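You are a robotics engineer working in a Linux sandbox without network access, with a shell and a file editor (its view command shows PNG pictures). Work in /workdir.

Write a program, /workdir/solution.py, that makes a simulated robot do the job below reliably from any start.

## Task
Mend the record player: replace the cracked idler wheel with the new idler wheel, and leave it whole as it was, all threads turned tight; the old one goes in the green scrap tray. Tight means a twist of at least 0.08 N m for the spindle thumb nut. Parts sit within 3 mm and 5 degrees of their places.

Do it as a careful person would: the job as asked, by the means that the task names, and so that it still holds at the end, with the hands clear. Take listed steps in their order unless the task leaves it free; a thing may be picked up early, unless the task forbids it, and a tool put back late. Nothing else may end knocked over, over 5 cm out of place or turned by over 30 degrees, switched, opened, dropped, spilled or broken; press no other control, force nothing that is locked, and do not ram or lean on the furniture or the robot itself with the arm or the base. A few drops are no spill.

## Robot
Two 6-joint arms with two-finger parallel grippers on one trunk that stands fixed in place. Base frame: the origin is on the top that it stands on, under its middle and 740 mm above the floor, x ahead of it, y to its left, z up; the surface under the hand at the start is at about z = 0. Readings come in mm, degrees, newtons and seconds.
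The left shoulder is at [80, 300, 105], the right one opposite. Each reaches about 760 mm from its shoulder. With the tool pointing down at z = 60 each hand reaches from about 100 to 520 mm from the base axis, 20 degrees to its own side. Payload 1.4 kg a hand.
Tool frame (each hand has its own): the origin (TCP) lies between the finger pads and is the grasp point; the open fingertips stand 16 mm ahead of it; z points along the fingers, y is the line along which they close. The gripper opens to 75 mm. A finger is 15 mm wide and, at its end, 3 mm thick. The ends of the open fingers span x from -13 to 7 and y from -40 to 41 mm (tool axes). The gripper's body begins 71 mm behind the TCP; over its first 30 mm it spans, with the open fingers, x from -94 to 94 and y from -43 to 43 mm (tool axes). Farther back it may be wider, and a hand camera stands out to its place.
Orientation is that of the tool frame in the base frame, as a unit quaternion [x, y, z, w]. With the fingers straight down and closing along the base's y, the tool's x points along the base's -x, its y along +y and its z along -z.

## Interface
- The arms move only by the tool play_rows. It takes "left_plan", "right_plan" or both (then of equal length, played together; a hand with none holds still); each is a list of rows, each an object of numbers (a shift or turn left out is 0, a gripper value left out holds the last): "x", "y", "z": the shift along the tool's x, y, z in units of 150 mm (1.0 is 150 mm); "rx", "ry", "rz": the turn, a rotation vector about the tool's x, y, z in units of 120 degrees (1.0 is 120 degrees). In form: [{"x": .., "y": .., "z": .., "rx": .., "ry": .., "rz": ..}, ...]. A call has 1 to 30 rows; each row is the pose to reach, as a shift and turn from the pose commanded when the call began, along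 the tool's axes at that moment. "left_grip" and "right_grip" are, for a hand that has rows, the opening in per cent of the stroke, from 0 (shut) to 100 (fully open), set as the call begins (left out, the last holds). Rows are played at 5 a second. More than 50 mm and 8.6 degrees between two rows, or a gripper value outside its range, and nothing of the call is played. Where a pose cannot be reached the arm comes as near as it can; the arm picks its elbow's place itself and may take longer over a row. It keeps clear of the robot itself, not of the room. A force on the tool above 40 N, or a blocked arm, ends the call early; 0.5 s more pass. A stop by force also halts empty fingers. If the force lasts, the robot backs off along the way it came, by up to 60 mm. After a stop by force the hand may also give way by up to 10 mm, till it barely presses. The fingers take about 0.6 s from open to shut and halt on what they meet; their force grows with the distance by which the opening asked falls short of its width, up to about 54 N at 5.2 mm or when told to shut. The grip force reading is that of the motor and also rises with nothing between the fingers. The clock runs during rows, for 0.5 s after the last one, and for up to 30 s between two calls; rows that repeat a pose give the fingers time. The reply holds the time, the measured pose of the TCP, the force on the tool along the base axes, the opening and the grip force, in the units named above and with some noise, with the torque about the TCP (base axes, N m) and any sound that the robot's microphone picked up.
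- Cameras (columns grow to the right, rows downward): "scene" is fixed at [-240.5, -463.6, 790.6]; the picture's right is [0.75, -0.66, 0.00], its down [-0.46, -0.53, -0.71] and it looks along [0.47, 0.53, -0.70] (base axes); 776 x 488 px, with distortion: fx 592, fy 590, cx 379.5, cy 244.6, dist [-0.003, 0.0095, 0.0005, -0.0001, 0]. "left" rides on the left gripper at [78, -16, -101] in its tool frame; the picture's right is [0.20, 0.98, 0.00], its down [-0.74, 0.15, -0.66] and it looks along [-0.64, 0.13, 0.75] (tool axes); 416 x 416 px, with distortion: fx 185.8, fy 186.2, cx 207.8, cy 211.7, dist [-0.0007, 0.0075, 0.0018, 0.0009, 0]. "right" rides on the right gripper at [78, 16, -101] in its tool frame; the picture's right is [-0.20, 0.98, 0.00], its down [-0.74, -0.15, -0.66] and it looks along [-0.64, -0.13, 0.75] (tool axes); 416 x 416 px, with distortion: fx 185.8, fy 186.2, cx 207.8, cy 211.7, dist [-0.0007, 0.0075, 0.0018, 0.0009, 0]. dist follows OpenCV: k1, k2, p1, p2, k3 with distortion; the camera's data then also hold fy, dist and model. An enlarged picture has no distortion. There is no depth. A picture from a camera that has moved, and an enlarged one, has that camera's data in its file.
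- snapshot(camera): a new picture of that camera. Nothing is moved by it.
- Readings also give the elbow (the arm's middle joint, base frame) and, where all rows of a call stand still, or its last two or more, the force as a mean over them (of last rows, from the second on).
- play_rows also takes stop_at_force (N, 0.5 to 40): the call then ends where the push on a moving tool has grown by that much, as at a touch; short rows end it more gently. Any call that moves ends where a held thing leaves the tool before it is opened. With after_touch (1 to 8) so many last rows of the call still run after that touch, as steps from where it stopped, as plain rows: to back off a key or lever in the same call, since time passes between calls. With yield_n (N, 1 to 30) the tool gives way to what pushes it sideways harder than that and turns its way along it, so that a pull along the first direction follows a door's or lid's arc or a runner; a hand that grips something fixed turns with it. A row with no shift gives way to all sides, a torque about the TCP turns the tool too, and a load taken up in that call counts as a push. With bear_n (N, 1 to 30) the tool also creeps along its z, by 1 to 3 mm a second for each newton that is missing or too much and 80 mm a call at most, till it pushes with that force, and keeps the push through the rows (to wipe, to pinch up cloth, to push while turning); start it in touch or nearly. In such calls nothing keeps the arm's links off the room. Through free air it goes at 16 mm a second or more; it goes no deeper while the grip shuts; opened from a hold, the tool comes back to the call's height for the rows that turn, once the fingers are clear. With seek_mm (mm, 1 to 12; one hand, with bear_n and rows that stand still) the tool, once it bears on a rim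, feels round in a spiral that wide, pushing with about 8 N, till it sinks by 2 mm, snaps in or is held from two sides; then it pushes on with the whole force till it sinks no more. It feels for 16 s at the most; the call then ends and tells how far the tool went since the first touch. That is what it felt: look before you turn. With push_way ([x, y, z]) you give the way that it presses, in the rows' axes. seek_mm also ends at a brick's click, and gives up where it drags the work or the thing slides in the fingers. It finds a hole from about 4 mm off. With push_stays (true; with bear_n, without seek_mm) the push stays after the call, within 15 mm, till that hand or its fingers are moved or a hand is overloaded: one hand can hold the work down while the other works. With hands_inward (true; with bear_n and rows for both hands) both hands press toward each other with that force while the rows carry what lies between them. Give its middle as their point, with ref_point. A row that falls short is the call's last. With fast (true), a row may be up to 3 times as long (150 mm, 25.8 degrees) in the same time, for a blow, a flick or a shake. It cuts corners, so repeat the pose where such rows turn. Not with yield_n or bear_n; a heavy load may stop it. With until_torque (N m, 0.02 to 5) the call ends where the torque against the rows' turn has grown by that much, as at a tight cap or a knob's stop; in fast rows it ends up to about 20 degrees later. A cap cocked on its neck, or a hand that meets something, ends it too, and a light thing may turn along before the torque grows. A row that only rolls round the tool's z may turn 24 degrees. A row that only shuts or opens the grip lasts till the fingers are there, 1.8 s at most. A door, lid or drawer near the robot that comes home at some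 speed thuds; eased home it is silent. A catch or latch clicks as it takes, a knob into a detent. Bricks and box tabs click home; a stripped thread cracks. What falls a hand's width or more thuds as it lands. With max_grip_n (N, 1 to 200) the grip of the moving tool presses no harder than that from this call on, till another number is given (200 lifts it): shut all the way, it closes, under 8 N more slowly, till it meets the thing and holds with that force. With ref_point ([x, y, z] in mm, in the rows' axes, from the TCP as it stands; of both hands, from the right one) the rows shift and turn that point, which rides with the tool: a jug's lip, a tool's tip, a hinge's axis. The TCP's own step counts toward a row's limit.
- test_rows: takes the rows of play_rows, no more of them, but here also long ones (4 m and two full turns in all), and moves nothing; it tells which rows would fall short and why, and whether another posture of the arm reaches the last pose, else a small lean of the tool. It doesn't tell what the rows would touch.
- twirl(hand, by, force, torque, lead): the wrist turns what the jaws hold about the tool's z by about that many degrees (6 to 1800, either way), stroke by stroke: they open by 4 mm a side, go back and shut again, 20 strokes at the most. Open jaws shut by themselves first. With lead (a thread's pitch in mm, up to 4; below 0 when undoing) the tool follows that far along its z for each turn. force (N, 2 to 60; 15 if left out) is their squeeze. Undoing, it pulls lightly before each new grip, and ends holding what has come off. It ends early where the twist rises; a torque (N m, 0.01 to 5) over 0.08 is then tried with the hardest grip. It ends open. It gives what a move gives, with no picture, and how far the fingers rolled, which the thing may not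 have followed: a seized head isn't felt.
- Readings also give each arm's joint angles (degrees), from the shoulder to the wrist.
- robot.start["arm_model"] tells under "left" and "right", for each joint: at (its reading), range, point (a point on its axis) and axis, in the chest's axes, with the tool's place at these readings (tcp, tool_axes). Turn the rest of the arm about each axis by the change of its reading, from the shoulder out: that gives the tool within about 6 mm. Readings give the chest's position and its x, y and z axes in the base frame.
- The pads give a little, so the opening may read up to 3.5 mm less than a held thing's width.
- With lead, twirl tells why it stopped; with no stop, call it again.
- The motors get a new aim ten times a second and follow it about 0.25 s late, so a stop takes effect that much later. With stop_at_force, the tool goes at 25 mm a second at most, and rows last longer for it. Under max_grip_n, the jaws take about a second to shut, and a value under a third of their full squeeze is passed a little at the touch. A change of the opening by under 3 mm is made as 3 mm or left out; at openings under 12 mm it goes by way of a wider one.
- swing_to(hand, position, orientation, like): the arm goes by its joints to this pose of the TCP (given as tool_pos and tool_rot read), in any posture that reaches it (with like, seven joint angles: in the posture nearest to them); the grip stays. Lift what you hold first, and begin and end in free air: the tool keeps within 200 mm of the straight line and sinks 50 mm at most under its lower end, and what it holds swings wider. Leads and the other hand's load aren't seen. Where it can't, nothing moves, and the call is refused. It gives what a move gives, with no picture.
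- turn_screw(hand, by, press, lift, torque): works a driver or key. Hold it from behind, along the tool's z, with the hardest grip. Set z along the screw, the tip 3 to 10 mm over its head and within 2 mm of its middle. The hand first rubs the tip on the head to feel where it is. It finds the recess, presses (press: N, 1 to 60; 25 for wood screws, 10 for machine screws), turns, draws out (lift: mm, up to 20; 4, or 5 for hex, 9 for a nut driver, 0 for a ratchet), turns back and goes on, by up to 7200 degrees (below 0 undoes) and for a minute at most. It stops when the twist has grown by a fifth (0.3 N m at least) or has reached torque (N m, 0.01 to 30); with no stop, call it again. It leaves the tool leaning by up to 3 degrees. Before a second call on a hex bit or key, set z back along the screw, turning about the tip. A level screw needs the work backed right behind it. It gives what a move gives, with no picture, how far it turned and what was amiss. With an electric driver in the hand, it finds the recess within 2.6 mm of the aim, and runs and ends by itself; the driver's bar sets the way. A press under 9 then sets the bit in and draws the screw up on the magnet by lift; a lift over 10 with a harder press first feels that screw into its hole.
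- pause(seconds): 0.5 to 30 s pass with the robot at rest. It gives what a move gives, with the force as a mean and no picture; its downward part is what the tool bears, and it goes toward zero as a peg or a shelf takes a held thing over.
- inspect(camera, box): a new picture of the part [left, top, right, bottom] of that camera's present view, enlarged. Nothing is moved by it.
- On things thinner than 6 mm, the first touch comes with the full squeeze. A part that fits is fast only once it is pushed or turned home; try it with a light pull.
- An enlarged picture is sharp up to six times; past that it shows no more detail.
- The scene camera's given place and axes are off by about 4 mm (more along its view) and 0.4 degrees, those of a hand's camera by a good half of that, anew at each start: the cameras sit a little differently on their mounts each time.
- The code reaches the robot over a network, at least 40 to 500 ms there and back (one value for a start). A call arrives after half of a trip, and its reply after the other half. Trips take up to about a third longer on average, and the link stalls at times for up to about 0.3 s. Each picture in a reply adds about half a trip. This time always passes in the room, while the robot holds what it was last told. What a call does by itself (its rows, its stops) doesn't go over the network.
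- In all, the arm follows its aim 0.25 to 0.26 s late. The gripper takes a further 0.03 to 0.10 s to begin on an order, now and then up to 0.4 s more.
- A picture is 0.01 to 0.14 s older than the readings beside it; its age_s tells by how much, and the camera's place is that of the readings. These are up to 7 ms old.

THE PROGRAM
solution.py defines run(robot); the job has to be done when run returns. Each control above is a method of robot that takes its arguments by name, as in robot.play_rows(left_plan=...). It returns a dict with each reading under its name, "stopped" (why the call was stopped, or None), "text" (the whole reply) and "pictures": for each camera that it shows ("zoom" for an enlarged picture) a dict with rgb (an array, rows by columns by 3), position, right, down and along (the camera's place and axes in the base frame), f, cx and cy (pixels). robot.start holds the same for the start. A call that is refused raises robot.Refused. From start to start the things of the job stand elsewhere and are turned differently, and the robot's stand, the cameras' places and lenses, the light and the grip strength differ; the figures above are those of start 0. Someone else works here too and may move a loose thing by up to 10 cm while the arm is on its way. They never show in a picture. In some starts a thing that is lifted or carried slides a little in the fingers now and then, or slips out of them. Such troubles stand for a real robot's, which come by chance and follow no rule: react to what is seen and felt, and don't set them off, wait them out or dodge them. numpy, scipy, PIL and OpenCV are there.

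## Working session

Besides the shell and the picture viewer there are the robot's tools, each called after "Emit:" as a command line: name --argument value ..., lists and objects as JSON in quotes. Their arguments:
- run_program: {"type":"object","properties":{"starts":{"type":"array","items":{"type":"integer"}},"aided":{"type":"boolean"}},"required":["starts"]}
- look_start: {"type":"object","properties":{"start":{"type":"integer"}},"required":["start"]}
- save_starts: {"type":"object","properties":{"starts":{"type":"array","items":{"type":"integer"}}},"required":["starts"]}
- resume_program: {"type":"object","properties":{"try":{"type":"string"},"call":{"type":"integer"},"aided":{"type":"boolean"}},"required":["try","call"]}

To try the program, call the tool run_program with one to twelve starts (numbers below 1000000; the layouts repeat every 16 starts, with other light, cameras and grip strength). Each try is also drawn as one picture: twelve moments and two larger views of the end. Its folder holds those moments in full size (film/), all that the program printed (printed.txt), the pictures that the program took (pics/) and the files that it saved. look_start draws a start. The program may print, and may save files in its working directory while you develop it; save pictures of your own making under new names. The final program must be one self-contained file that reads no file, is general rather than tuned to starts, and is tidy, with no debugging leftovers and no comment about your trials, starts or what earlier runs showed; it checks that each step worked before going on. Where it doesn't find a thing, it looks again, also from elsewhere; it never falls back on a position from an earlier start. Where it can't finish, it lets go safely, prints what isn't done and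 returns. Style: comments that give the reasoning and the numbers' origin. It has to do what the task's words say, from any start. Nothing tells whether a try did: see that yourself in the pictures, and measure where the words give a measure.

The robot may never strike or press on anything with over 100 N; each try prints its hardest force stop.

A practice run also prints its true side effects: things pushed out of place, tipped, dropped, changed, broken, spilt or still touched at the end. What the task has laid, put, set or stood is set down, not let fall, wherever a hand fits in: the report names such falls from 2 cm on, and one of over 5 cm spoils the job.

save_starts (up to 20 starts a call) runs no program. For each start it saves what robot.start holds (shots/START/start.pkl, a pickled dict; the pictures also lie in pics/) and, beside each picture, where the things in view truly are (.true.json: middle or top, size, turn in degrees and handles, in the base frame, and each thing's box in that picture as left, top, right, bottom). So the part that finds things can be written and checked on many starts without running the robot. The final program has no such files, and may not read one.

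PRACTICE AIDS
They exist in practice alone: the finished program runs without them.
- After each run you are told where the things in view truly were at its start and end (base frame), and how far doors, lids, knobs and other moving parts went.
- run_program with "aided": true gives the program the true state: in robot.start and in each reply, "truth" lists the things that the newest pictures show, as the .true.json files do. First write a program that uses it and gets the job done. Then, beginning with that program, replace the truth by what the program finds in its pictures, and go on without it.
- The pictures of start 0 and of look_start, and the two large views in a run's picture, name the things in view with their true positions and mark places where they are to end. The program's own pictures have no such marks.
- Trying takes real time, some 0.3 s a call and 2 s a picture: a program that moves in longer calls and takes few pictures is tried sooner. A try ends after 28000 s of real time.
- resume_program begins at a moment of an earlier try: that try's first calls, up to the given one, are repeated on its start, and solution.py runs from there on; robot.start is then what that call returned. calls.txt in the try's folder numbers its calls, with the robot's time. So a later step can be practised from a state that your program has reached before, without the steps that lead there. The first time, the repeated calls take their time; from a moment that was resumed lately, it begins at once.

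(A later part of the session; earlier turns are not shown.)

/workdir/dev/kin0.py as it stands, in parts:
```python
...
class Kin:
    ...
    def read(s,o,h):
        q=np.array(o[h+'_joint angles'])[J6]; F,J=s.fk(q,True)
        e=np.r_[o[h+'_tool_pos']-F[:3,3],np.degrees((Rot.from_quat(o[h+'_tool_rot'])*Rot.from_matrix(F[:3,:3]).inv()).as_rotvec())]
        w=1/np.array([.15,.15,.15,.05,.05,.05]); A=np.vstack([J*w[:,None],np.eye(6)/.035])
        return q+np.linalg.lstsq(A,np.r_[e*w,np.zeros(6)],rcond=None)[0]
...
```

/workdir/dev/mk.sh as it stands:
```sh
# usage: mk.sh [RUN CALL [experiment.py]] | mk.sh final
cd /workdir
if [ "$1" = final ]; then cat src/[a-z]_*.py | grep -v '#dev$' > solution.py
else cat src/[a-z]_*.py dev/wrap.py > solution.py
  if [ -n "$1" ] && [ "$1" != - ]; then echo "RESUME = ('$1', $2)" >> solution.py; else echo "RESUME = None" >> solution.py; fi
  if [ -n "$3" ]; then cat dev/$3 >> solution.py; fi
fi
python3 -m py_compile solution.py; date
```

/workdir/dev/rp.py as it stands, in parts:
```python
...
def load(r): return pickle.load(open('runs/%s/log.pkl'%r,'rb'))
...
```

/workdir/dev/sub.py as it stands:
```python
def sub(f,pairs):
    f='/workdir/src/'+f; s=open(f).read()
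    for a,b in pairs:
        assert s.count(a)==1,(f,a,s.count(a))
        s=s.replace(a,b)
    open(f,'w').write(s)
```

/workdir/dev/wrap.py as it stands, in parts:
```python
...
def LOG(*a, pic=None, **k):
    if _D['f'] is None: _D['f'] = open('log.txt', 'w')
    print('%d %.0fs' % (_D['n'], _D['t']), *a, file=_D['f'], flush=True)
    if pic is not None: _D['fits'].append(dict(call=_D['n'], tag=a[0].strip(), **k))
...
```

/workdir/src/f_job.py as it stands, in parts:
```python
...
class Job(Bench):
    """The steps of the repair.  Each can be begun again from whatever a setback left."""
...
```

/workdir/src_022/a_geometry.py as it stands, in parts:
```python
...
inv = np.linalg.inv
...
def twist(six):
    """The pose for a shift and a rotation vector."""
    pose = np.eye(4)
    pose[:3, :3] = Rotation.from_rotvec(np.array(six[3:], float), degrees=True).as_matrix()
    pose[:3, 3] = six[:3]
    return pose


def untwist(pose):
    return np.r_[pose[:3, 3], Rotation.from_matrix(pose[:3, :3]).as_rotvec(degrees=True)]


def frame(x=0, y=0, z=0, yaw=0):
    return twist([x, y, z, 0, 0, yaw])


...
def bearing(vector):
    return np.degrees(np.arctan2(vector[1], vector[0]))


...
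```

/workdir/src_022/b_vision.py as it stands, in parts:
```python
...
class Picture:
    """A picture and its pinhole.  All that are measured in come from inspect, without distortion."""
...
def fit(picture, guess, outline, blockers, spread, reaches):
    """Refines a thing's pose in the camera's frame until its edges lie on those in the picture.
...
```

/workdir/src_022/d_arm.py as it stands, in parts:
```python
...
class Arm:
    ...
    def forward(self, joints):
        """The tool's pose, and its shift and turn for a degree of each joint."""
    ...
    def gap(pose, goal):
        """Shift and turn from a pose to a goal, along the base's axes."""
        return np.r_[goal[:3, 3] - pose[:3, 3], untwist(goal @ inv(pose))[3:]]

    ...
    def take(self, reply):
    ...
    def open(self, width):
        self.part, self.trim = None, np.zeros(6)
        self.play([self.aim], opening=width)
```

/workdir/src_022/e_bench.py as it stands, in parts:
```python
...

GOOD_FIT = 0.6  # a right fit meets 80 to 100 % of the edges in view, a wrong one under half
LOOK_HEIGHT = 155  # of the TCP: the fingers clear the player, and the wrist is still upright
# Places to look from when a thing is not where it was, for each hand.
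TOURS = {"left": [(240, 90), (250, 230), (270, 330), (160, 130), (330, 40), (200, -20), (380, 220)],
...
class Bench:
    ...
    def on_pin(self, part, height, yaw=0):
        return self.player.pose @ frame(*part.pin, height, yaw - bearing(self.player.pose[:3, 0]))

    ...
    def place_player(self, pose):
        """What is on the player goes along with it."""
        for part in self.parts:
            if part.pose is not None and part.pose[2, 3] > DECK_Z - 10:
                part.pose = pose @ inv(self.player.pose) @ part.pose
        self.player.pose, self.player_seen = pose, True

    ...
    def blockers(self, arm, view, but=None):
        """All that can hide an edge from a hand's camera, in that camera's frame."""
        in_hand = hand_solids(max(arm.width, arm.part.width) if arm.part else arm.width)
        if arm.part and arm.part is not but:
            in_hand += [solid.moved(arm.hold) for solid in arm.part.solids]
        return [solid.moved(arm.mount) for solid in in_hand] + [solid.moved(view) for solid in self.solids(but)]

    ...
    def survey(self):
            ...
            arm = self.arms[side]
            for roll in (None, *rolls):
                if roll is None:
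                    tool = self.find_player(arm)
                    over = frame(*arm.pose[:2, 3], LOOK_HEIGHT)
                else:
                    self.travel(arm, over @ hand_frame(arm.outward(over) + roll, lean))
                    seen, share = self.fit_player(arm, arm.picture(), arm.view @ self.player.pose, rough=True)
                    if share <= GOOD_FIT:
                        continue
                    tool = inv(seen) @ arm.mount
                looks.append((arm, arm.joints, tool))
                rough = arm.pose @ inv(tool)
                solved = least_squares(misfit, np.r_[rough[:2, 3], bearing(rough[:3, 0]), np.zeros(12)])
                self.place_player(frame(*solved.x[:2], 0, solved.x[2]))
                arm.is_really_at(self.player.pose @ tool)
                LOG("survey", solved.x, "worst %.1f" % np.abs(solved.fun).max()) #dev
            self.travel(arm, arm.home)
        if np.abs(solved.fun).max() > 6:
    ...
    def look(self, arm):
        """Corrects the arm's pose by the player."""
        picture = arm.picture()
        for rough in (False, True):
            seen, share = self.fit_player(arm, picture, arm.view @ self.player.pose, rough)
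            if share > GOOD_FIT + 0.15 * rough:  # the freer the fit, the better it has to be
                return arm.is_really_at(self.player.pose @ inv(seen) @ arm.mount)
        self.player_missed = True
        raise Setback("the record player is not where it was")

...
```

```bash
cd /workdir && for s in 24 17 31 28 38; do echo "== $s"; grep -E "stroke|at nut z|nut ends|SETBACK" runs/024_start$s/log.txt | awk '/at nut z/{printf "\nz%s ", $6} /stroke/{printf "%s ", $(NF-1)} /nut ends|SETBACK/{print}' | tail -n +6; done
```

```text
== 24
z106.57 
z106.78 0.02 
z106.39 0.06 
z105.71 0.04 
z105.19 0.00 0.04 0.02 0.05 0.05 0.04 0.07 0.03 0.06 0.07 0.02 
z104.62 0.04 0.04 0.04 0.06 0.07 0.05 0.04 0.05 0.05 0.05 0.20 
z104.02 0.42 
z103.92 0.41 133 182s nut ends at 104.08 True
== 17
z106.84 
z106.90 
z106.87 0.07 
z106.23 0.04 
z105.58 0.04 
z105.00 0.05 0.03 0.04 0.04 0.03 0.07 0.07 0.05 0.07 0.04 0.01 
z104.61 
z104.48 0.04 0.10 0.05 0.07 0.02 0.06 0.04 0.01 0.07 0.14 0.13 
z103.87 0.08 0.32 
z103.92 0.22 0.33 141 210s nut ends at 104.38 True
== 31
z106.68 
z106.77 
z105.95 0.07 
z105.65 0.05 
z105.09 0.05 0.05 0.03 0.09 0.04 0.06 0.05 0.06 0.06 0.03 0.07 
z104.44 0.04 0.02 0.04 0.06 0.04 0.04 0.05 0.05 0.03 0.06 0.06 
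z103.77 -0.02 0.03 0.03 0.05 0.05 0.03 0.03 0.09 0.05 0.11 0.19 
z103.49 0.43 
z103.31 0.47 146 223s nut ends at 103.97 True
== 28
z105.88 
z106.50 
z106.36 
z106.13 0.03 
z105.97 
z105.65 0.05 
z105.35 0.04 0.07 0.02 0.03 0.06 0.03 0.06 0.02 0.04 0.05 0.01 
z104.79 0.08 0.03 0.06 0.00 0.03 0.01 0.03 0.07 0.08 0.04 0.00 
z104.23 0.05 0.04 0.05 0.02 -0.02 0.06 0.06 -0.03 0.07 0.12 0.17 
z103.66 0.20 0.35 
z103.79 0.18 0.35 154 209s nut ends at 104.48 True
== 38
z106.49 
z106.06 0.06 
z105.71 0.09 
z104.93 0.02 0.04 0.04 0.03 0.05 0.01 0.09 0.02 0.01 0.03 0.08 
z104.41 0.02 0.08 0.03 0.05 0.05 0.02 0.04 0.01 0.04 0.05 0.04 
z104.29 0.05 0.01 0.05 0.03 0.01 0.01 0.05 0.03 0.05 0.05 0.11 
z103.61 0.28 
z103.75 0.39 146 214s nut ends at 104.04 True
```

```bash
cd /workdir && python3 dev/fo.py 3 024_start33:18,20,22 && cat src/b_vision.py
```

```text
# ------------------------------------------------------------------------------- vision

# Mixes of red, green and blue that are higher inside an edge than outside it.
LIGHT = np.array([0.25, 0.6, 0.15])
DARK = -LIGHT
YELLOW = np.array([0.6, 0.4, -1.0])
NO_BLUE = np.array([0.0, 0.0, -1.0])
BROWN = np.array([1.0, -1.0, 0.0])
GREEN = np.array([-0.6, 1.0, -0.4])
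ANY = np.zeros(3)  # stands for any change of colour


class Picture:
    """A picture and its pinhole.  All that are measured in come from inspect, without distortion."""

    def __init__(self, shot):
        self.pose = from_axes([shot["right"], shot["down"], shot["along"]], shot["position"])
        self.focal = np.array([shot["f"], shot.get("fy", shot["f"])])
        self.centre = np.array([shot["cx"], shot["cy"]]) - 0.5  # array indices name pixel middles
        self.size = np.array(shot["rgb"].shape[1::-1])
        self.image = cv2.GaussianBlur(shot["rgb"].astype(np.float32), (0, 0), 0.8)

    def pixels(self, points):
        return points[..., :2] / np.maximum(points[..., 2:], 1e-3) * self.focal + self.centre

    def shows(self, pixels):
        return ((pixels > 3) & (pixels < self.size - 4)).all(-1)

    def colours(self, pixels):
        at = np.clip(pixels, -9, 9999).astype(np.float32)
        return cv2.remap(self.image, at[..., 0], at[..., 1], cv2.INTER_LINEAR,
                         borderMode=cv2.BORDER_REPLICATE)


# An edge list has a row for each sample: point, direction along, direction outward, colour mix.

def arc(radius, z, mix, count, span=(0, 360), centre=(0, 0)):
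    angles = span[0] + (np.arange(count) + 0.5) * (span[1] - span[0]) / count
    return np.stack([ring(radius, z, angles, centre), ring(1, 0, angles + 90), ring(1, 0, angles),
                     np.tile(mix, (count, 1))], 1)


def line(start, end, outward, mix, count):
    along = np.subtract(end, start)
    points = start + along * ((np.arange(count) + 0.5) / count)[:, None]
    return np.stack(np.broadcast_arrays(points, along / norm(along), np.array(outward), mix), 1)


def silhouette(eye, bottom, top, count, centre=(0, 0)):
    """Outline of an upright drum from above: near side of its foot, far side of its top.

    bottom and top are (radius, height, colour mix); returns those two arcs."""
    away = eye[:2] - centre
    toward = bearing(away)
    half = np.degrees(np.arccos(min(1, bottom[0] / norm(away))))
    near = arc(*bottom, int(count * half / 180), (toward - 0.85 * half, toward + 0.85 * half), centre)
    far = arc(*top, count - len(near), (toward + 1.1 * half, toward + 360 - 1.1 * half), centre)
    return [near, far]


def match(picture, pose, edges, reach):
    """Looks across each edge, `reach` pixels either way, for a step in its colour mix.

    Returns where the steps are, the directions of search and a weight from their strength."""
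    point, along, outward, mix = edges.transpose(1, 0, 2)
    pixel = picture.pixels(apply(pose, point))
    tangent = picture.pixels(apply(pose, point + 0.1 * along)) - pixel
    tangent /= norm(tangent, axis=1, keepdims=True) + 1e-12
    normal = tangent[:, ::-1] * [-1, 1]
    out = picture.pixels(apply(pose, point + 0.1 * outward)) - pixel
    normal *= np.sign((out * normal).sum(1, keepdims=True))
    steps = np.arange(-reach - 1, reach + 1.01, 0.5)
    across = pixel[:, None] + steps[:, None] * normal[:, None]
    # Three parallel profiles average the grain out.
    profile = sum(picture.colours(across + side * tangent[:, None]) for side in (-1.5, 0, 1.5)) / 3
    change, steps = profile[:, :-2] - profile[:, 2:], steps[1:-1]
    drop = np.where(mix.any(1, keepdims=True), (change * mix[:, None]).sum(2), norm(change, axis=2) / 2)
    peak = np.zeros(drop.shape, bool)
    peak[:, 1:-1] = (drop[:, 1:-1] >= drop[:, :-2]) & (drop[:, 1:-1] > drop[:, 2:])
    best = (drop * peak * np.exp(-0.5 * (steps / (0.8 * reach)) ** 2)).argmax(1).clip(1, len(steps) - 2)
    rows = np.arange(len(best))
    before, top, after = (drop[rows, best + k] for k in (-1, 0, 1))
    shift = steps[best] + 0.25 * np.clip((before - after) / np.minimum(before - 2 * top + after, -1e-6), -1, 1)
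    # A step of 2 grey levels stands out of the grain; from 10 on all steps are equally sure.
    weight = np.where(peak[rows, best] & (top > 2), np.minimum(top / 10, 1), 0)
    return pixel + shift[:, None] * normal, normal, weight


def fit(picture, guess, outline, blockers, spread, reaches):
    """Refines a thing's pose in the camera's frame until its edges lie on those in the picture.

    outline(eye) lists the edges seen from a place, blockers are solids in the camera's frame,
    spread says how far each of the six coordinates may be from the guess, and reaches are the
    widths of search in turn.  Returns the pose and the share of the edges in view that it meets."""
    pose, stiffness = guess, np.diag(1 / np.square(spread))
    for reach in reaches:
        edges = np.vstack(outline(inv(pose)[:3, 3]))
        seen = apply(pose, edges[:, 0])
        in_view = (seen[:, 2] > 20) & picture.shows(picture.pixels(seen))
        for solid in blockers:  # they stand in keeping with the guess
            in_view &= ~solid.hides(apply(guess, edges[:, 0]), np.zeros(3))
        edges = edges[in_view]
        if len(edges) < 20:
            return guess, 0.0
        found, normal, strength = match(picture, pose, edges, reach)

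        def misses(trial):
            return ((picture.pixels(apply(trial, edges[:, 0])) - found) * normal).sum(1)

        for scale in (reach / 2, reach / 4, reach / 6, reach / 6):
            miss = misses(pose)
            change = np.stack([misses(pose @ twist(step)) - miss for step in 0.01 * np.eye(6)], 1) / 0.01
            weight = strength / (1 + (miss / max(scale, 0.5)) ** 2) ** 2  # false matches fade out
            pull = change.T @ (weight * miss) + stiffness @ untwist(inv(guess) @ pose)
            pose = pose @ twist(-np.linalg.solve(change.T @ (change * weight[:, None]) + stiffness, pull))
    return pose, np.mean((np.abs(misses(pose)) < max(1.0, reach / 3)) & (strength > 0))


def scan(picture, view, thing, places, yaws=(0,)):
    """Coarse search: tries a thing at each place and yaw.  Returns the poses with their scores.

    view takes base points to the camera's frame.  The score, at most 1, is the mean contrast
    across the thing's marks, sampled inside and outside.  Taken between logarithms it depends on
    neither exposure nor colour cast; a ratio of e^0.4 = 1.5 counts in full."""
    def score(batch, yaw):
        point, _, outward = (thing.marks[:, :3] @ frame(yaw=yaw)[:3, :3].T).transpose(1, 0, 2)
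        inside, outside = (picture.pixels(apply(view, batch[:, None] + point + side * thing.gap * outward))
                           for side in (-1, 1))
        ratio = np.log((picture.colours(inside) + 6) / (picture.colours(outside) + 6))
        contrast = np.clip((ratio * thing.marks[:, 3]).sum(2) / 0.4, -1, 1)
        return (contrast * picture.shows(inside) * picture.shows(outside)).mean(1)

    batches = np.array_split(places, len(places) // 5000 + 1)
    scores = np.array([np.concatenate([score(batch, yaw) for batch in batches]) for yaw in yaws])
    best, turns = scores.max(0), np.asarray(yaws)[scores.argmax(0)]
    found = []
    while len(found) < 3 and best.max() > 0:
        k = best.argmax()
        near = norm(places - places[k], axis=1) < 15
        plateau = near & (best > best[k] - 0.02) & (places[:, 2] == places[k, 2])  # a strong contrast saturates
        found.append((frame(*places[plateau].mean(0), turns[k]), best[k]))
        best = np.where(near, 0, best)
    return found


def grid(centre, half, pitch):
    """Places in a square round the centre, at its height."""
    steps = np.arange(-(half // pitch), half // pitch + 1) * pitch
    return np.array([(x, y, 0) for x in steps for y in steps]) + centre
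```

View /workdir/m.png

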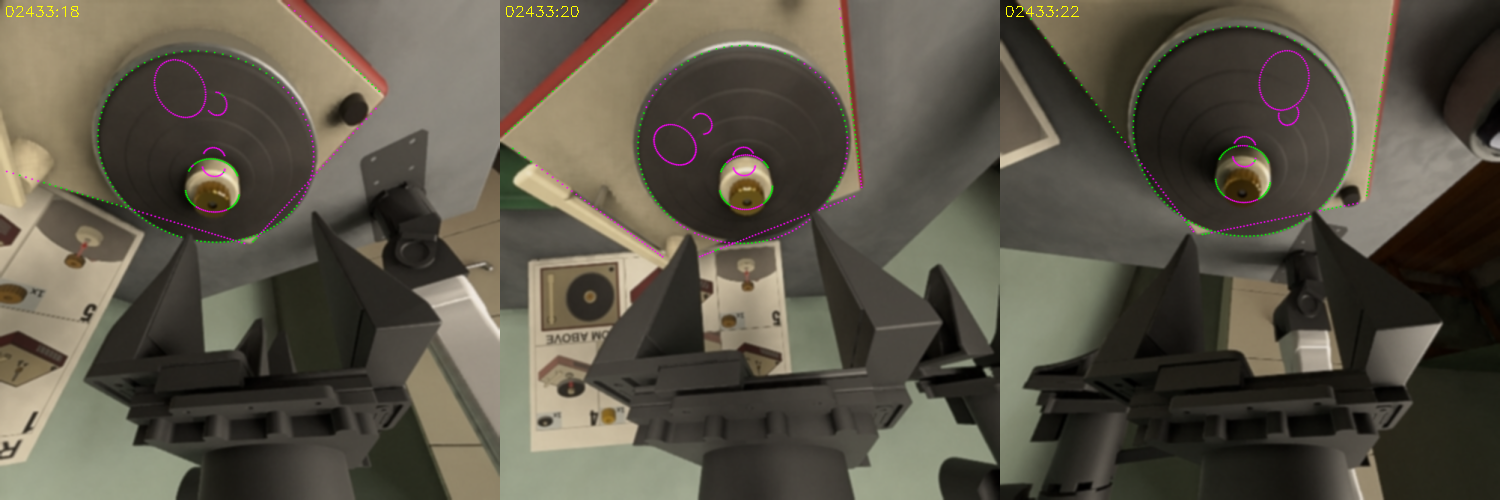

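```bash
cd /workdir && cat dev/fo.py; cat src/a_geometry.py | head -60; nproc; cat runs/02[0-4]_start*/log.txt | grep "  player" | awk '{s=$6<$7?$6:$7; b=int(s*20)/20; h[$4" "b]++} END{for(k in h) print k, h[k]}' | sort -k1,1 -k2,2n | tr '\n' ';'
```

```text
# overlay logged fits: fo.py cols RUN:call[,call..] ...
import sys
exec(open('/workdir/dev/ba.py').read()); exec(open('src/c_things.py').read()); exec(open('src/d_arm.py').read())
PARTS={p.name:p for p in make_parts()}
def pic(L,n): return Picture(L['calls'][n][2]['pictures']['zoom'])
def edges_of(f):
    eye=inv(f['T'])[:3,3]
    if f['tag'].startswith('player'):
        E=deck_outline(eye)
        for p,s in zip(PARTS.values(),f['state']):
            if s and p.name not in('thumb nut','idler clip'):
                pl=np.array([*p.pin,p.seat]); E+=[a+np.vstack([pl,np.zeros((3,3))]) for a in p.outline(eye-pl)]
        return np.vstack(E)
    if f['name']=='scrap tray': return np.vstack(tray_outline(eye))
    return np.vstack(PARTS[f['name']].outline(eye))
if __name__=='__main__':
    ims=[]; cols=int(sys.argv[1])
    for a in sys.argv[2:]:
        r,cs=a.split(':'); L=load(r)
        for c in cs.split(','):
            fs=[f for f in L['fits'] if f['call']==int(c.rstrip('r'))]
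            p=pic(L,int(c.rstrip('r'))) ; 
            if c.endswith('r') or not fs: im=cv2.resize(list(L['calls'][int(c.rstrip('r'))][2]['pictures'].values())[-1]['rgb'],None,fx=1.2,fy=1.2,interpolation=cv2.INTER_CUBIC)
            else:
                f=fs[-1]; im=overlay(p,f['T'],edges_of(f),[s.moved(f['mount']) for s in hand_solids(f['w'])])
            im=cv2.resize(im,(500,500),interpolation=cv2.INTER_AREA); cv2.putText(im,r[:3]+r[9:]+':'+c,(4,16),0,.5,(255,255,0)); ims.append(im)
    save(ims,cols)
"""Mend the record player: put the new idler wheel in and the cracked one into the scrap tray.

Order of work, from the leaflet: thumb nut off, platter off, idler clip off, wheels changed,
then clip, platter and nut back on.  The left hand does nut, platter and clip; the right hand,
on whose side the new wheel and the tray stand, changes the wheels.

The arms' readings are millimetres and degrees off, so they only serve to get near.  Each grasp
and each fit is steered by the hand's own camera, which sees fingers, part and player at once.
Units are mm, degrees and newtons; a pose is a 4 x 4 matrix; a part's origin is the middle of
its underside.
"""
import cv2
import numpy as np
from scipy.optimize import least_squares
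from scipy.spatial import ConvexHull
from scipy.spatial.transform import Rotation

inv = np.linalg.inv
norm = np.linalg.norm


class Trouble(Exception):
    """The job cannot go on."""


class Setback(Exception):
    """A step failed in a way that looking again and repeating it can mend."""


# ----------------------------------------------------------------------------- geometry

def twist(six):
    """The pose for a shift and a rotation vector."""
    pose = np.eye(4)
    pose[:3, :3] = Rotation.from_rotvec(np.array(six[3:], float), degrees=True).as_matrix()
    pose[:3, 3] = six[:3]
    return pose


def untwist(pose):
    return np.r_[pose[:3, 3], Rotation.from_matrix(pose[:3, :3]).as_rotvec(degrees=True)]


def frame(x=0, y=0, z=0, yaw=0):
    return twist([x, y, z, 0, 0, yaw])


def from_axes(axes, position):
    pose = np.eye(4)
    pose[:3, :3] = Rotation.from_matrix(np.transpose(axes)).as_matrix()
    pose[:3, 3] = position
    return pose


def apply(pose, points):
    return np.asarray(points, float) @ pose[:3, :3].T + pose[:3, 3]


def bearing(vector):
    return np.degrees(np.arctan2(vector[1], vector[0]))
2
left 0.15 1;left 0.25 1;left 0.45 1;left 0.5 3;left 0.75 4;left 0.8 24;left 0.85 190;left 0.9 327;left 0.95 514;left 1 45;right 0.15 1;right 0.35 1;right 0.4 3;right 0.6 2;right 0.65 1;right 0.7 2;right 0.75 15;right 0.8 27;right 0.85 53;right 0.9 73;right 0.95 45;right 1 5;
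```

```bash
cd /workdir && cat > dev/t26.py <<'EOF'
# weak player fits: does a restart from round about give a better one?
import sys,glob,pickle,time
src=''.join(open(f).read() for f in sorted(glob.glob('/workdir/src/[a-z]_*.py')))
exec(src); LOG=lambda *a,**k:None
np.set_printoptions(precision=1,suppress=True,linewidth=200)
class R: pass
for run in sorted(glob.glob('runs/02[0-4]_start*')):
    try: L=pickle.load(open(run+'/log.pkl','rb'))
    except Exception: continue
    lg=[l.split() for l in open(run+'/log.txt') if '  player' in l]
    fs=[f for f in L['fits'] if f['tag']=='player']
    if len(fs)!=len(lg): continue
    r=R(); r.start=L['calls'][0][2]; job=Job(r); job.place_player(frame())
    for f,l in zip(fs,lg):
        sh=min(float(l[5]),float(l[6]))
        if not .55<sh<.86: continue
        arm=job.arms[l[3]]; arm.mount=f['mount']; arm.width=f['w']
        arm.part={p.name:p for p in job.parts}.get(f['held']); arm.hold=f['hold']
        for p,s in zip(job.parts,f['state']): p.mounted=s; p.pose=job.on_pin(p,p.seat) if s else None
        pic=Picture(L['calls'][f['call']][2]['pictures']['zoom']); T=f['T']; B=job.blockers(arm,T)
        t0=time.time(); best=(T,float(l[5]))
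        c=frame(z=88)
        for d in ([0,0,0,3,0,0],[0,0,0,-3,0,0],[0,0,0,0,3,0],[0,0,0,0,-3,0],[0,0,5,0,0,0],[0,0,-5,0,0,0]):
            for reaches in ((5,3,3),):
                o=fit(pic,T@c@twist(d)@inv(c),job.player.outline,B,(15,15,15,4,4,4),reaches)
                if o[1]>best[1]: best=o
        if best[1]>float(l[5])+.03: print(run[5:],f['call'],l[3],l[5],l[6],'-> %.2f'%best[1],untwist(inv(arm.mount)@T@inv(best[0])@arm.mount),'%.1fs'%(time.time()-t0))
        else: print('.',end='')
EOF
python3 dev/t26.py
```

```text
020_start2 18 right 0.83 0.98 -> 0.95 [-0.2  0.1  0.9  0.6 -0.1 -0.3] 0.2s
020_start2 20 right 0.84 0.79 -> 0.87 [ 0.  -0.2 -0.1  0.  -0.1 -0.1] 0.2s
020_start4 12 left 0.80 0.93 -> 0.87 [ 0.4  0.3  1.   0.3 -0.7  0.6] 0.2s
020_start4 18 right 0.82 0.95 -> 0.92 [-0.1  0.6  1.   0.6 -0.2  0.4] 0.2s
020_start4 20 right 0.78 0.97 -> 0.95 [ 3.   0.4 -0.2  0.2 -1.   0.7] 0.2s
020_start4 22 right 0.85 0.89 -> 0.93 [-0.2  0.4  0.5  0.4  0.1  0.1] 0.2sTraceback (most recent call last):
  File "/workdir/dev/t26.py", line 10, in <module>
    lg=[l.split() for l in open(run+'/log.txt') if '  player' in l]
                           ~~~~^^^^^^^^^^^^^^^^
FileNotFoundError: [Errno 2] No such file or directory: 'runs/021_start0/log.txt'
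```

```bash
cd /workdir && sed -i "s|    try: L=pickle.load(open(run+'/log.pkl','rb'))|    try: L=pickle.load(open(run+'/log.pkl','rb')); open(run+'/log.txt')|" dev/t26.py && python3 dev/t26.py
```

```text
020_start2 18 right 0.83 0.98 -> 0.95 [-0.2  0.1  0.9  0.6 -0.1 -0.3] 0.1s
020_start2 20 right 0.84 0.79 -> 0.87 [ 0.  -0.2 -0.1  0.  -0.1 -0.1] 0.1s
020_start4 12 left 0.80 0.93 -> 0.87 [ 0.4  0.3  1.   0.3 -0.7  0.6] 0.1s
020_start4 18 right 0.82 0.95 -> 0.92 [-0.1  0.6  1.   0.6 -0.2  0.4] 0.1s
020_start4 20 right 0.78 0.97 -> 0.95 [ 3.   0.4 -0.2  0.2 -1.   0.7] 0.1s
020_start4 22 right 0.85 0.89 -> 0.93 [-0.2  0.4  0.5  0.4  0.1  0.1] 0.1s
022_start2 18 right 0.83 0.95 -> 0.94 [-0.1  0.2  1.   0.6 -0.1 -0.3] 0.1s
.022_start2 165 right 0.90 0.85 -> 0.99 [-0.1  0.2  0.7  0.1 -0.2 -0. ] 0.1s
022_start2 168 right 0.90 0.84 -> 0.99 [ 0.   0.1 -0.   0.2 -0.  -0. ] 0.1s
022_start2 171 right 0.90 0.84 -> 0.98 [ 0.   0.1 -0.   0.2 -0.  -0. ] 0.1s
022_start2 174 right 0.88 0.82 -> 0.97 [-0.3  0.3  0.4  0.1 -0.1  0. ] 0.1s
022_start2 207 right 0.82 0.86 -> 0.96 [-0.3  0.2  0.8 -0.1 -0.1  0. ] 0.1s
022_start2 210 right 0.83 0.83 -> 1.00 [ 0.  -0.  -0.2  0.1  0.  -0. ] 0.1s
022_start2 213 right 0.84 0.83 -> 0.96 [-0.1 -0.1 -0.3 -0.   0.1 -0.1] 0.1s
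022_start2 216 right 0.82 0.82 -> 0.93 [ 1.4  1.6  2.6  3.8 -1.8 -0.6] 0.1s
022_start2 222 right 0.86 0.84 -> 0.92 [ 0.3  0.8  0.7  1.2 -0.5 -0.2] 0.1s
022_start20 16 left 0.77 0.96 -> 0.87 [-2.9 -0.7 -1.6 -0.5  1.5  0.4] 0.1s
022_start20 16 left 0.76 0.96 -> 0.87 [-2.9 -0.8 -1.6 -0.6  1.5  0.4] 0.1s
022_start20 24 right 0.81 0.98 -> 0.92 [-0.   0.4  1.3  0.6 -0.3  0.2] 0.2s
022_start20 26 right 0.79 0.61 -> 0.88 [-0.1 -0.8 -2.5 -0.3  0.9 -0.6] 0.1s
022_start20 28 right 0.85 0.78 -> 0.92 [ 0.3 -0.2 -0.1 -0.1 -0.2 -0.2] 0.1s
022_start20 115 left 0.85 0.98 -> 0.95 [-0.3 -0.1  0.6 -0.4 -0.2 -0.7] 0.1s
022_start20 118 left 0.84 0.99 -> 0.92 [-0.2  0.   0.1 -0.   0.6 -0.6] 0.1s
022_start20 121 left 0.83 0.98 -> 0.93 [-0.3 -0.   0.4 -0.5 -0.1 -0.8] 0.1s
.022_start20 151 left 0.88 0.82 -> 1.00 [-0.   0.1  0.1  0.1 -0.   0. ] 0.1s
022_start20 172 right 0.89 0.85 -> 0.99 [ 0.  -0.1 -0.  -0.2  0.1  0. ] 0.1s
022_start20 175 right 0.88 0.84 -> 0.96 [-0.  0.  0.  0.  0. -0.] 0.1s
022_start20 178 right 0.89 0.83 -> 0.97 [-0.   0.1  0.   0.1  0.  -0. ] 0.1s
022_start20 181 right 0.89 0.82 -> 0.99 [ 0.   0.1 -0.1  0.4  0.  -0.1] 0.1s
022_start20 320 right 0.84 0.87 -> 0.98 [ 0.3 -0.2  0.2 -0.2 -0.1  0. ] 0.1s
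022_start24 20 right 0.70 0.83 -> 0.94 [ 3.4  1.1 -0.3  1.  -1.6  1. ] 0.2s
022_start24 173 right 0.86 0.80 -> 0.96 [ 0.2  0.4  0.4  0.9 -0.1 -0.2] 0.1s
022_start24 255 right 0.82 0.86 -> 1.00 [ 1.5  0.1  1.3  0.3 -0.8 -0.1] 0.1s
022_start24 258 right 0.85 0.84 -> 1.00 [ 0.5  0.1  0.4  0.1 -0.3 -0. ] 0.1s
022_start24 264 right 0.81 0.81 -> 0.99 [ 0.3 -0.1  0.3 -0.  -0.2  0. ] 0.1s
.022_start27 20 right 0.65 0.92 -> 0.94 [ 2.1  0.6 -1.5  0.6 -0.1 -0.5] 0.1s
022_start28 18 right 0.76 0.77 -> 0.88 [-2.2  1.3  1.7  1.1 -0.2  2.9] 0.1s
.022_start28 234 right 0.82 0.84 -> 0.91 [ 1.1  1.4  1.7  3.  -1.2 -0.5] 0.1s
022_start30 18 right 0.74 0.81 -> 0.88 [-0.3  0.   0.6  0.3 -0.1  0.4] 0.1s
.022_start30 52 left 0.85 1.00 -> 0.89 [-0.4  0.   0.3  0.   0.5  0.2] 0.1s
.022_start30 180 right 0.83 0.86 -> 0.94 [-0.1  0.  -0.3  0.1  0.1 -0. ] 0.1s
022_start30 332 left 0.84 0.91 -> 0.91 [-0.3 -0.4  1.1 -0.4  0.2  0.1] 0.2s
..022_start30 354 left 0.84 0.93 -> 0.89 [-0.  -0.2 -0.2 -0.3  0.1 -0.4] 0.2s
022_start30 361 left 0.83 0.88 -> 0.88 [ 0.2  0.3  0.6  0.5 -0.6  1. ] 0.2s
022_start30 368 left 0.84 0.83 -> 0.89 [-0.1 -0.  -0.2 -0.2  0.2 -0.3] 0.2s
022_start30 375 left 0.85 0.94 -> 0.91 [-0.2 -0.  -0.2 -0.1  0.3 -0.2] 0.2s
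022_start30 378 left 0.83 0.89 -> 0.87 [-0.2 -0.1 -0.1 -0.2  0.3 -0.3] 0.2s
022_start30 385 left 0.84 0.93 -> 0.89 [-0.2  0.  -0.2 -0.1  0.3 -0.2] 0.1s
022_start30 392 left 0.84 0.93 -> 0.89 [-0.1 -0.1 -0.1 -0.2  0.2 -0.4] 0.1s
022_start30 400 left 0.84 0.92 -> 0.90 [ 0.1  0.3  0.5  0.5 -0.4  1. ] 0.1s
022_start30 408 left 0.85 0.92 -> 0.90 [-0.1 -0.1 -0.  -0.2  0.2 -0.4] 0.1s
022_start30 422 left 0.85 0.97 -> 0.91 [-0.2  0.1 -0.1  0.   0.4 -0.3] 0.1s
022_start30 430 left 0.85 0.93 -> 0.91 [ 0.1  0.2  0.4  0.4 -0.4  0.8] 0.2s
022_start30 437 left 0.85 0.88 -> 0.90 [ 0.1  0.   0.2  0.2 -0.3  0.4] 0.2s
022_start30 440 left 0.85 0.90 -> 0.92 [-0.  -0.2 -0.1 -0.3  0.1 -0.4] 0.2s
022_start30 447 left 0.84 0.89 -> 0.90 [-0.1 -0.1 -0.1 -0.2  0.2 -0.3] 0.2s
022_start30 454 left 0.84 0.97 -> 0.90 [-0.1 -0.  -0.  -0.1  0.3 -0.4] 0.2s
022_start30 457 left 0.85 0.95 -> 0.91 [-0.   0.3  0.7  0.6 -0.6  1.1] 0.2s
022_start30 467 left 0.85 0.93 -> 0.91 [-0.  -0.1 -0.2 -0.3  0.  -0.4] 0.2s
022_start30 470 left 0.85 0.95 -> 0.92 [ 0.1  0.2  0.7  0.4 -0.5  0.8] 0.2s
022_start30 488 left 0.84 0.93 -> 0.91 [ 0.1  0.2  0.4  0.2 -0.4  0.5] 0.2s
..022_start31 28 left 0.85 0.98 -> 0.91 [-0.4  0.3  0.7  0.5  0.5  0.3] 0.1s
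022_start31 34 left 0.85 0.99 -> 0.90 [-0.4  0.4  0.7  0.6  0.6  0.3] 0.1s
022_start31 40 left 0.84 0.97 -> 0.91 [-0.4  0.4  0.7  0.6  0.6  0.3] 0.1s
022_start31 46 left 0.85 0.98 -> 0.90 [-0.4  0.4  0.6  0.6  0.5  0.3] 0.1s
022_start31 52 left 0.84 0.97 -> 0.88 [-0.4  0.3  0.7  0.5  0.5  0.3] 0.1s
.022_start31 76 left 0.85 0.97 -> 0.89 [-0.4  0.4  0.8  0.5  0.5  0.3] 0.1s
022_start31 117 left 0.81 0.94 -> 0.88 [ 0.1  0.  -0.7 -0.6  1.  -0.3] 0.1s
022_start31 120 left 0.79 0.91 -> 0.87 [ 0.2 -0.3  0.2 -1.4 -1.  -0.6] 0.1s
022_start31 309 left 0.85 0.93 -> 0.95 [ 0.   0.1 -0.   0.  -0.   0. ] 0.2s
022_start6 172 right 0.91 0.85 -> 0.99 [ 0.   0.1 -0.   0.2  0.  -0. ] 0.1s
022_start6 178 right 0.90 0.85 -> 0.99 [ 0.1  0.  -0.1  0.2 -0.  -0. ] 0.1s
022_start6 181 right 0.86 0.82 -> 0.97 [-0.2  0.2  0.1  0.1 -0.   0. ] 0.1s
022_start6 257 right 0.79 0.79 -> 0.92 [-0.3  0.4  0.9  0.1 -0.3 -0. ] 0.1s
023_start28 18 right 0.78 0.77 -> 0.88 [-2.2  1.3  1.7  1.2 -0.2  2.9] 0.2s
023_start31 18 right 0.82 0.95 -> 0.85 [-0.1  0.5  0.8  0.7 -0.1  0.3] 0.2s
023_start31 18 right 0.82 0.95 -> 0.85 [-0.1  0.5  0.8  0.7 -0.1  0.3] 0.2s
023_start31 22 right 0.87 0.81 -> 0.92 [-0.2 -0.3  0.1 -0.3  0.2 -0.3] 0.2s
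023_start31 103 left 0.84 0.97 -> 0.92 [-0.5  0.4  0.7  0.6  0.6  0.3] 0.2s
023_start31 106 left 0.84 0.95 -> 0.91 [-0.4  0.4  0.7  0.6  0.5  0.3] 0.2s
023_start31 109 left 0.85 0.97 -> 0.92 [-0.4  0.4  0.6  0.6  0.6  0.3] 0.2s
023_start31 115 left 0.83 0.96 -> 0.91 [-0.4  0.4  0.6  0.6  0.6  0.3] 0.2s
024_start28 18 right 0.78 0.80 -> 0.89 [-2.2  1.2  1.7  1.1 -0.2  3. ] 0.2s
024_start31 12 left 0.82 0.95 -> 0.92 [-0.3 -0.   0.2 -0.1  0.3 -0.3] 0.2s
..024_start31 28 left 0.85 0.99 -> 0.91 [-0.4  0.3  0.7  0.5  0.5  0.3] 0.1s
024_start31 34 left 0.85 1.00 -> 0.90 [-0.4  0.4  0.7  0.6  0.5  0.3] 0.1s
024_start31 55 left 0.85 0.98 -> 0.91 [-0.4  0.4  0.7  0.6  0.5  0.3] 0.1s
024_start33 18 right 0.79 0.93 -> 0.94 [ 0.2  0.1  0.2  0.4 -0.5  0.7] 0.1s
024_start33 18 right 0.79 0.93 -> 0.94 [ 0.2  0.2  0.2  0.4 -0.5  0.7] 0.1s
024_start33 20 right 0.61 0.79 -> 0.78 [ 2.8  0.3 -0.8 -0.1 -1.6 -0. ] 0.1s
024_start38 21 right 0.78 0.85 -> 0.84 [ 0.1 -0.2  1.6  0.3 -0.6  0. ] 0.1s
024_start38 21 right 0.78 0.85 -> 0.84 [ 0.1 -0.2  1.5  0.3 -0.5  0. ] 0.2s
024_start38 21 right 0.79 0.85 -> 0.84 [ 0.1 -0.2  1.5  0.3 -0.5  0. ] 0.2s
```

```bash
cd /workdir && cat > dev/t27.py <<'EOF'
# survey fits: restarts with blockers of their own; effect on the survey's residual
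import sys,glob,pickle,time
src=''.join(open(f).read() for f in sorted(glob.glob('/workdir/src/[a-z]_*.py')))
exec(src); LOG=lambda *a,**k:None
np.set_printoptions(precision=1,suppress=True,linewidth=200)
class R: pass
seen_=set()
for run in sorted(glob.glob('runs/02[0-4]_start*')):
    try: L=pickle.load(open(run+'/log.pkl','rb')); txt=open(run+'/log.txt').read().split('\n')
    except Exception: continue
    calls=[int(l.split()[0]) for l in txt if ' survey [' in l]
    if not calls: continue
    r=R(); r.start=L['calls'][0][2]; job=Job(r); job.place_player(frame())
    looks=[[],[]]; shs=[[],[]]
    for n in calls:
        f=[f for f in L['fits'] if f['tag']=='player' and f['call']==n][0]
        side=L['calls'][n][1]['camera']; arm=job.arms[side]; arm.mount=f['mount']; arm.width=f['w']
        arm.take([c[2] for c in L['calls'][:n] if c[0] in('play_rows','swing_to')][-1])
        pic=Picture(L['calls'][n][2]['pictures']['zoom']); T=f['T']
        F=lambda s,re: fit(pic,s,job.player.outline,job.blockers(arm,s),(15,15,15,4,4,4),re)
        best=F(T,(3,)); looks[0].append((arm,arm.joints,inv(T)@arm.mount)); shs[0].append(best[1])
        c=frame(z=88)
        for it in range(2):
            best=max([best]+[F(best[0]@c@twist(s*d)@inv(c),(5,3,3)) for d in np.diag([0,0,5,3,3,3])[2:] for s in(-1,1)],key=lambda o:o[1])
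        looks[1].append((arm,arm.joints,inv(best[0])@arm.mount)); shs[1].append(best[1])
    out=[]
    tr=[t for t in r.start['truth'] if 'platter' in t['name']][0]['middle'] if 'truth' in r.start else [0,0]
    for lk in looks:
        def misfit(u):
            off=dict(zip(job.arms.values(),u[3:].reshape(2,6)))
            g=[a.gap(a.forward(j+off[a])[0],frame(*u[:2],0,u[2])@t) for a,j,t in lk]
            return np.r_[np.ravel(g/np.array([1]*3+[.4]*3)),u[3:]/2]
        a,j,t=lk[0]; ro=a.forward(j)[0]@inv(t)
        s=least_squares(misfit,np.r_[ro[:2,3],bearing(ro[:3,0]),np.zeros(12)])
        out.append('worst %.1f rms %.2f err %s'%(abs(s.fun).max(),np.sqrt((s.fun**2).mean()),s.x[:2]-tr[:2]))
    print(run[5:],(np.array(shs[0])*100).astype(int),(np.array(shs[1])*100).astype(int),*out,sep=' | ')
EOF
python3 dev/t27.py
```

```text
Traceback (most recent call last):
  File "/workdir/dev/t27.py", line 27, in <module>
    tr=[t for t in r.start['truth'] if 'platter' in t['name']][0]['middle'] if 'truth' in r.start else [0,0]
       ~~~~~~~~~~~~~~~~~~~~~~~~~~~~~~~~~~~~~~~~~~~~~~~~~~~~~~~~~~^^^^^^^^^^
KeyError: 'middle'
```

```bash
cd /workdir && python3 -c "
import pickle
L=pickle.load(open('runs/024_start33/log.pkl','rb')); print([t for t in L['calls'][0][2]['truth'] if 'platter' in t['name']])"
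```

```text
[{'name': 'turntable platter', 'centre': [211.0, 80.0, 82.0], 'size': [157.0, 157.0, 40.0], 'yaw': -60.0, 'tilt': 0, 'foot_top_z': [62.0, 102.0]}]
```

```bash
cd /workdir && sed -i "s/\['middle'\]/['centre']/" dev/t27.py && python3 dev/t27.py
```

```text
020_start2 | [91 93 99 82 83 94] | [93 94 99 88 84 94] | worst 2.6 rms 0.80 err [-0.9  0.4] | worst 2.4 rms 0.77 err [-0.9  0.7]
020_start4 | [87 80 91 81 77 85] | [87 80 92 82 92 85] | worst 2.9 rms 0.99 err [-6.8  0.8] | worst 2.4 rms 0.79 err [-5.5  1.7]
020_start6 | [88 91 97 85 91 94] | [89 93 99 86 93 96] | worst 1.7 rms 0.73 err [-13.    0.9] | worst 1.7 rms 0.73 err [-13.    0.7]
020_start7 | [94 95 95 89 90 95] | [96 95 97 92 91 96] | worst 2.5 rms 0.77 err [ 0.1 -4.4] | worst 2.5 rms 0.76 err [ 0.2 -4.8]
022_start17 | [95 97 95 89 90 97] | [97 99 95 90 90 98] | worst 1.7 rms 0.75 err [-11.9   4.9] | worst 1.7 rms 0.75 err [-11.9   4.9]
022_start2 | [ 91  93 100  82  84  89] | [ 93  94 100  88  85  90] | worst 1.8 rms 0.69 err [-1.   1.5] | worst 1.8 rms 0.69 err [-0.8  1.4]
022_start20 | [75 95 85 80 80 86] | [78 96 87 81 84 86] | worst 3.8 rms 0.94 err [-9.7  4.1] | worst 4.2 rms 1.26 err [-8.9  5.1]
022_start24 | [94 89 97 91 69 93] | [95 90 98 94 70 94] | worst 3.7 rms 1.09 err [-15.4  -4.9] | worst 3.7 rms 1.11 err [-15.3  -4.7]
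022_start26 | [94 96 99 88 92 95] | [ 95  98 100  88  93  96] | worst 1.8 rms 0.82 err [-16.5   4. ] | worst 1.9 rms 0.74 err [-16.2   3.5]
022_start27 | [90 96 95 91 68 95] | [92 97 96 92 75 96] | worst 1.8 rms 0.78 err [2.4 1.7] | worst 3.0 rms 1.10 err [0.7 3.2]
022_start28 | [95 94 98 77 88 87] | [95 95 98 80 89 89] | worst 3.1 rms 0.87 err [-14.5  10.6] | worst 3.1 rms 0.87 err [-14.5  10.8]
022_start29 | [88 91 92 93 99 91] | [88 92 93 95 99 94] | worst 1.4 rms 0.69 err [-3.6 -3.5] | worst 1.4 rms 0.70 err [-3.5 -3.3]
022_start30 | [94 88 94 75 83 91] | [95 91 95 77 84 92] | worst 2.7 rms 0.83 err [-0.5  2.3] | worst 2.7 rms 0.83 err [-0.7  2.4]
022_start31 | [90 85 95 83 86] | [91 86 96 84 87] | worst 2.0 rms 0.72 err [-17.2  -0.5] | worst 2.0 rms 0.73 err [-17.2  -0.6]
022_start6 | [89 91 97 85 92 95] | [89 92 99 87 93 96] | worst 1.7 rms 0.70 err [-12.8   0.6] | worst 1.7 rms 0.70 err [-12.8   0.8]
022_start7 | [95 94 95 91 91 95] | [96 94 97 92 92 96] | worst 2.5 rms 0.73 err [-0.5 -4.1] | worst 2.5 rms 0.72 err [-0.5 -4.3]
023_start17 | [96 97 96 88 91 96] | [97 99 97 89 92 97] | worst 1.8 rms 0.73 err [-11.4   5.2] | worst 1.8 rms 0.73 err [-11.4   5. ]
023_start24 | [94 88 95 94 95 94] | [96 89 96 96 97 94] | worst 1.9 rms 0.85 err [-13.1  -3.6] | worst 1.9 rms 0.85 err [-13.1  -3.6]
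023_start28 | [94 95 98 80 88 87] | [95 95 98 82 90 88] | worst 3.1 rms 0.89 err [-14.7   9.8] | worst 3.1 rms 0.90 err [-14.6   9.8]
023_start31 | [90 83 96 81 86] | [91 86 96 83 88] | worst 2.0 rms 0.69 err [-16.5  -0.5] | worst 2.0 rms 0.69 err [-16.5  -0.5]
024_start17 | [97 96 96 88 88 97] | [97 97 96 89 90 98] | worst 1.8 rms 0.72 err [-11.2   5.3] | worst 1.8 rms 0.73 err [-11.2   5.1]
024_start24 | [93 90 97 92 96 92] | [95 90 97 93 98 93] | worst 1.9 rms 0.89 err [-13.2  -4.2] | worst 1.9 rms 0.88 err [-13.3  -4.1]
024_start28 | [93 94 98 79 87 87] | [94 95 98 80 90 88] | worst 3.1 rms 0.91 err [-14.  11.] | worst 3.1 rms 0.91 err [-13.9  10.9]
024_start31 | [90 79 96 84 86] | [91 85 96 85 89] | worst 2.0 rms 0.73 err [-17.1  -1.2] | worst 2.0 rms 0.70 err [-17.5  -0.5]
024_start33 | [94 89 90 78 61 94] | [94 91 92 79 86 95] | worst 6.6 rms 1.47 err [-12.1   4.8] | worst 1.9 rms 0.85 err [-11.1   6. ]
024_start38 | [87 88 91 78 92] | [88 92 93 79 94] | worst 1.7 rms 0.75 err [-13.7  -0.8] | worst 1.7 rms 0.74 err [-13.8  -0.4]
```

```bash
cd /workdir && cat > /tmp/e.py <<'EOF'
exec(open('/workdir/dev/sub.py').read())
sub('e_bench.py',[('''                    if share <= GOOD_FIT:
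                        continue
''','''                    if share <= FREE_FIT:
                        continue
'''),
('''GOOD_FIT = 0.6  # a right fit meets 80 to 100 % of the edges in view, a wrong one under half
''','''GOOD_FIT = 0.6  # a right fit meets 80 to 100 % of the edges in view, a wrong one under half
FREE_FIT = 0.75  # a fit that is left free can meet more by catching on a parallel edge
'''),
('''            if share > GOOD_FIT + 0.15 * rough:  # the freer the fit, the better it has to be
''','''            if share > (FREE_FIT if rough else GOOD_FIT):
''')])
EOF
python3 /tmp/e.py && sh dev/mk.sh
```

```text
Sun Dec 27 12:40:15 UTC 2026
```

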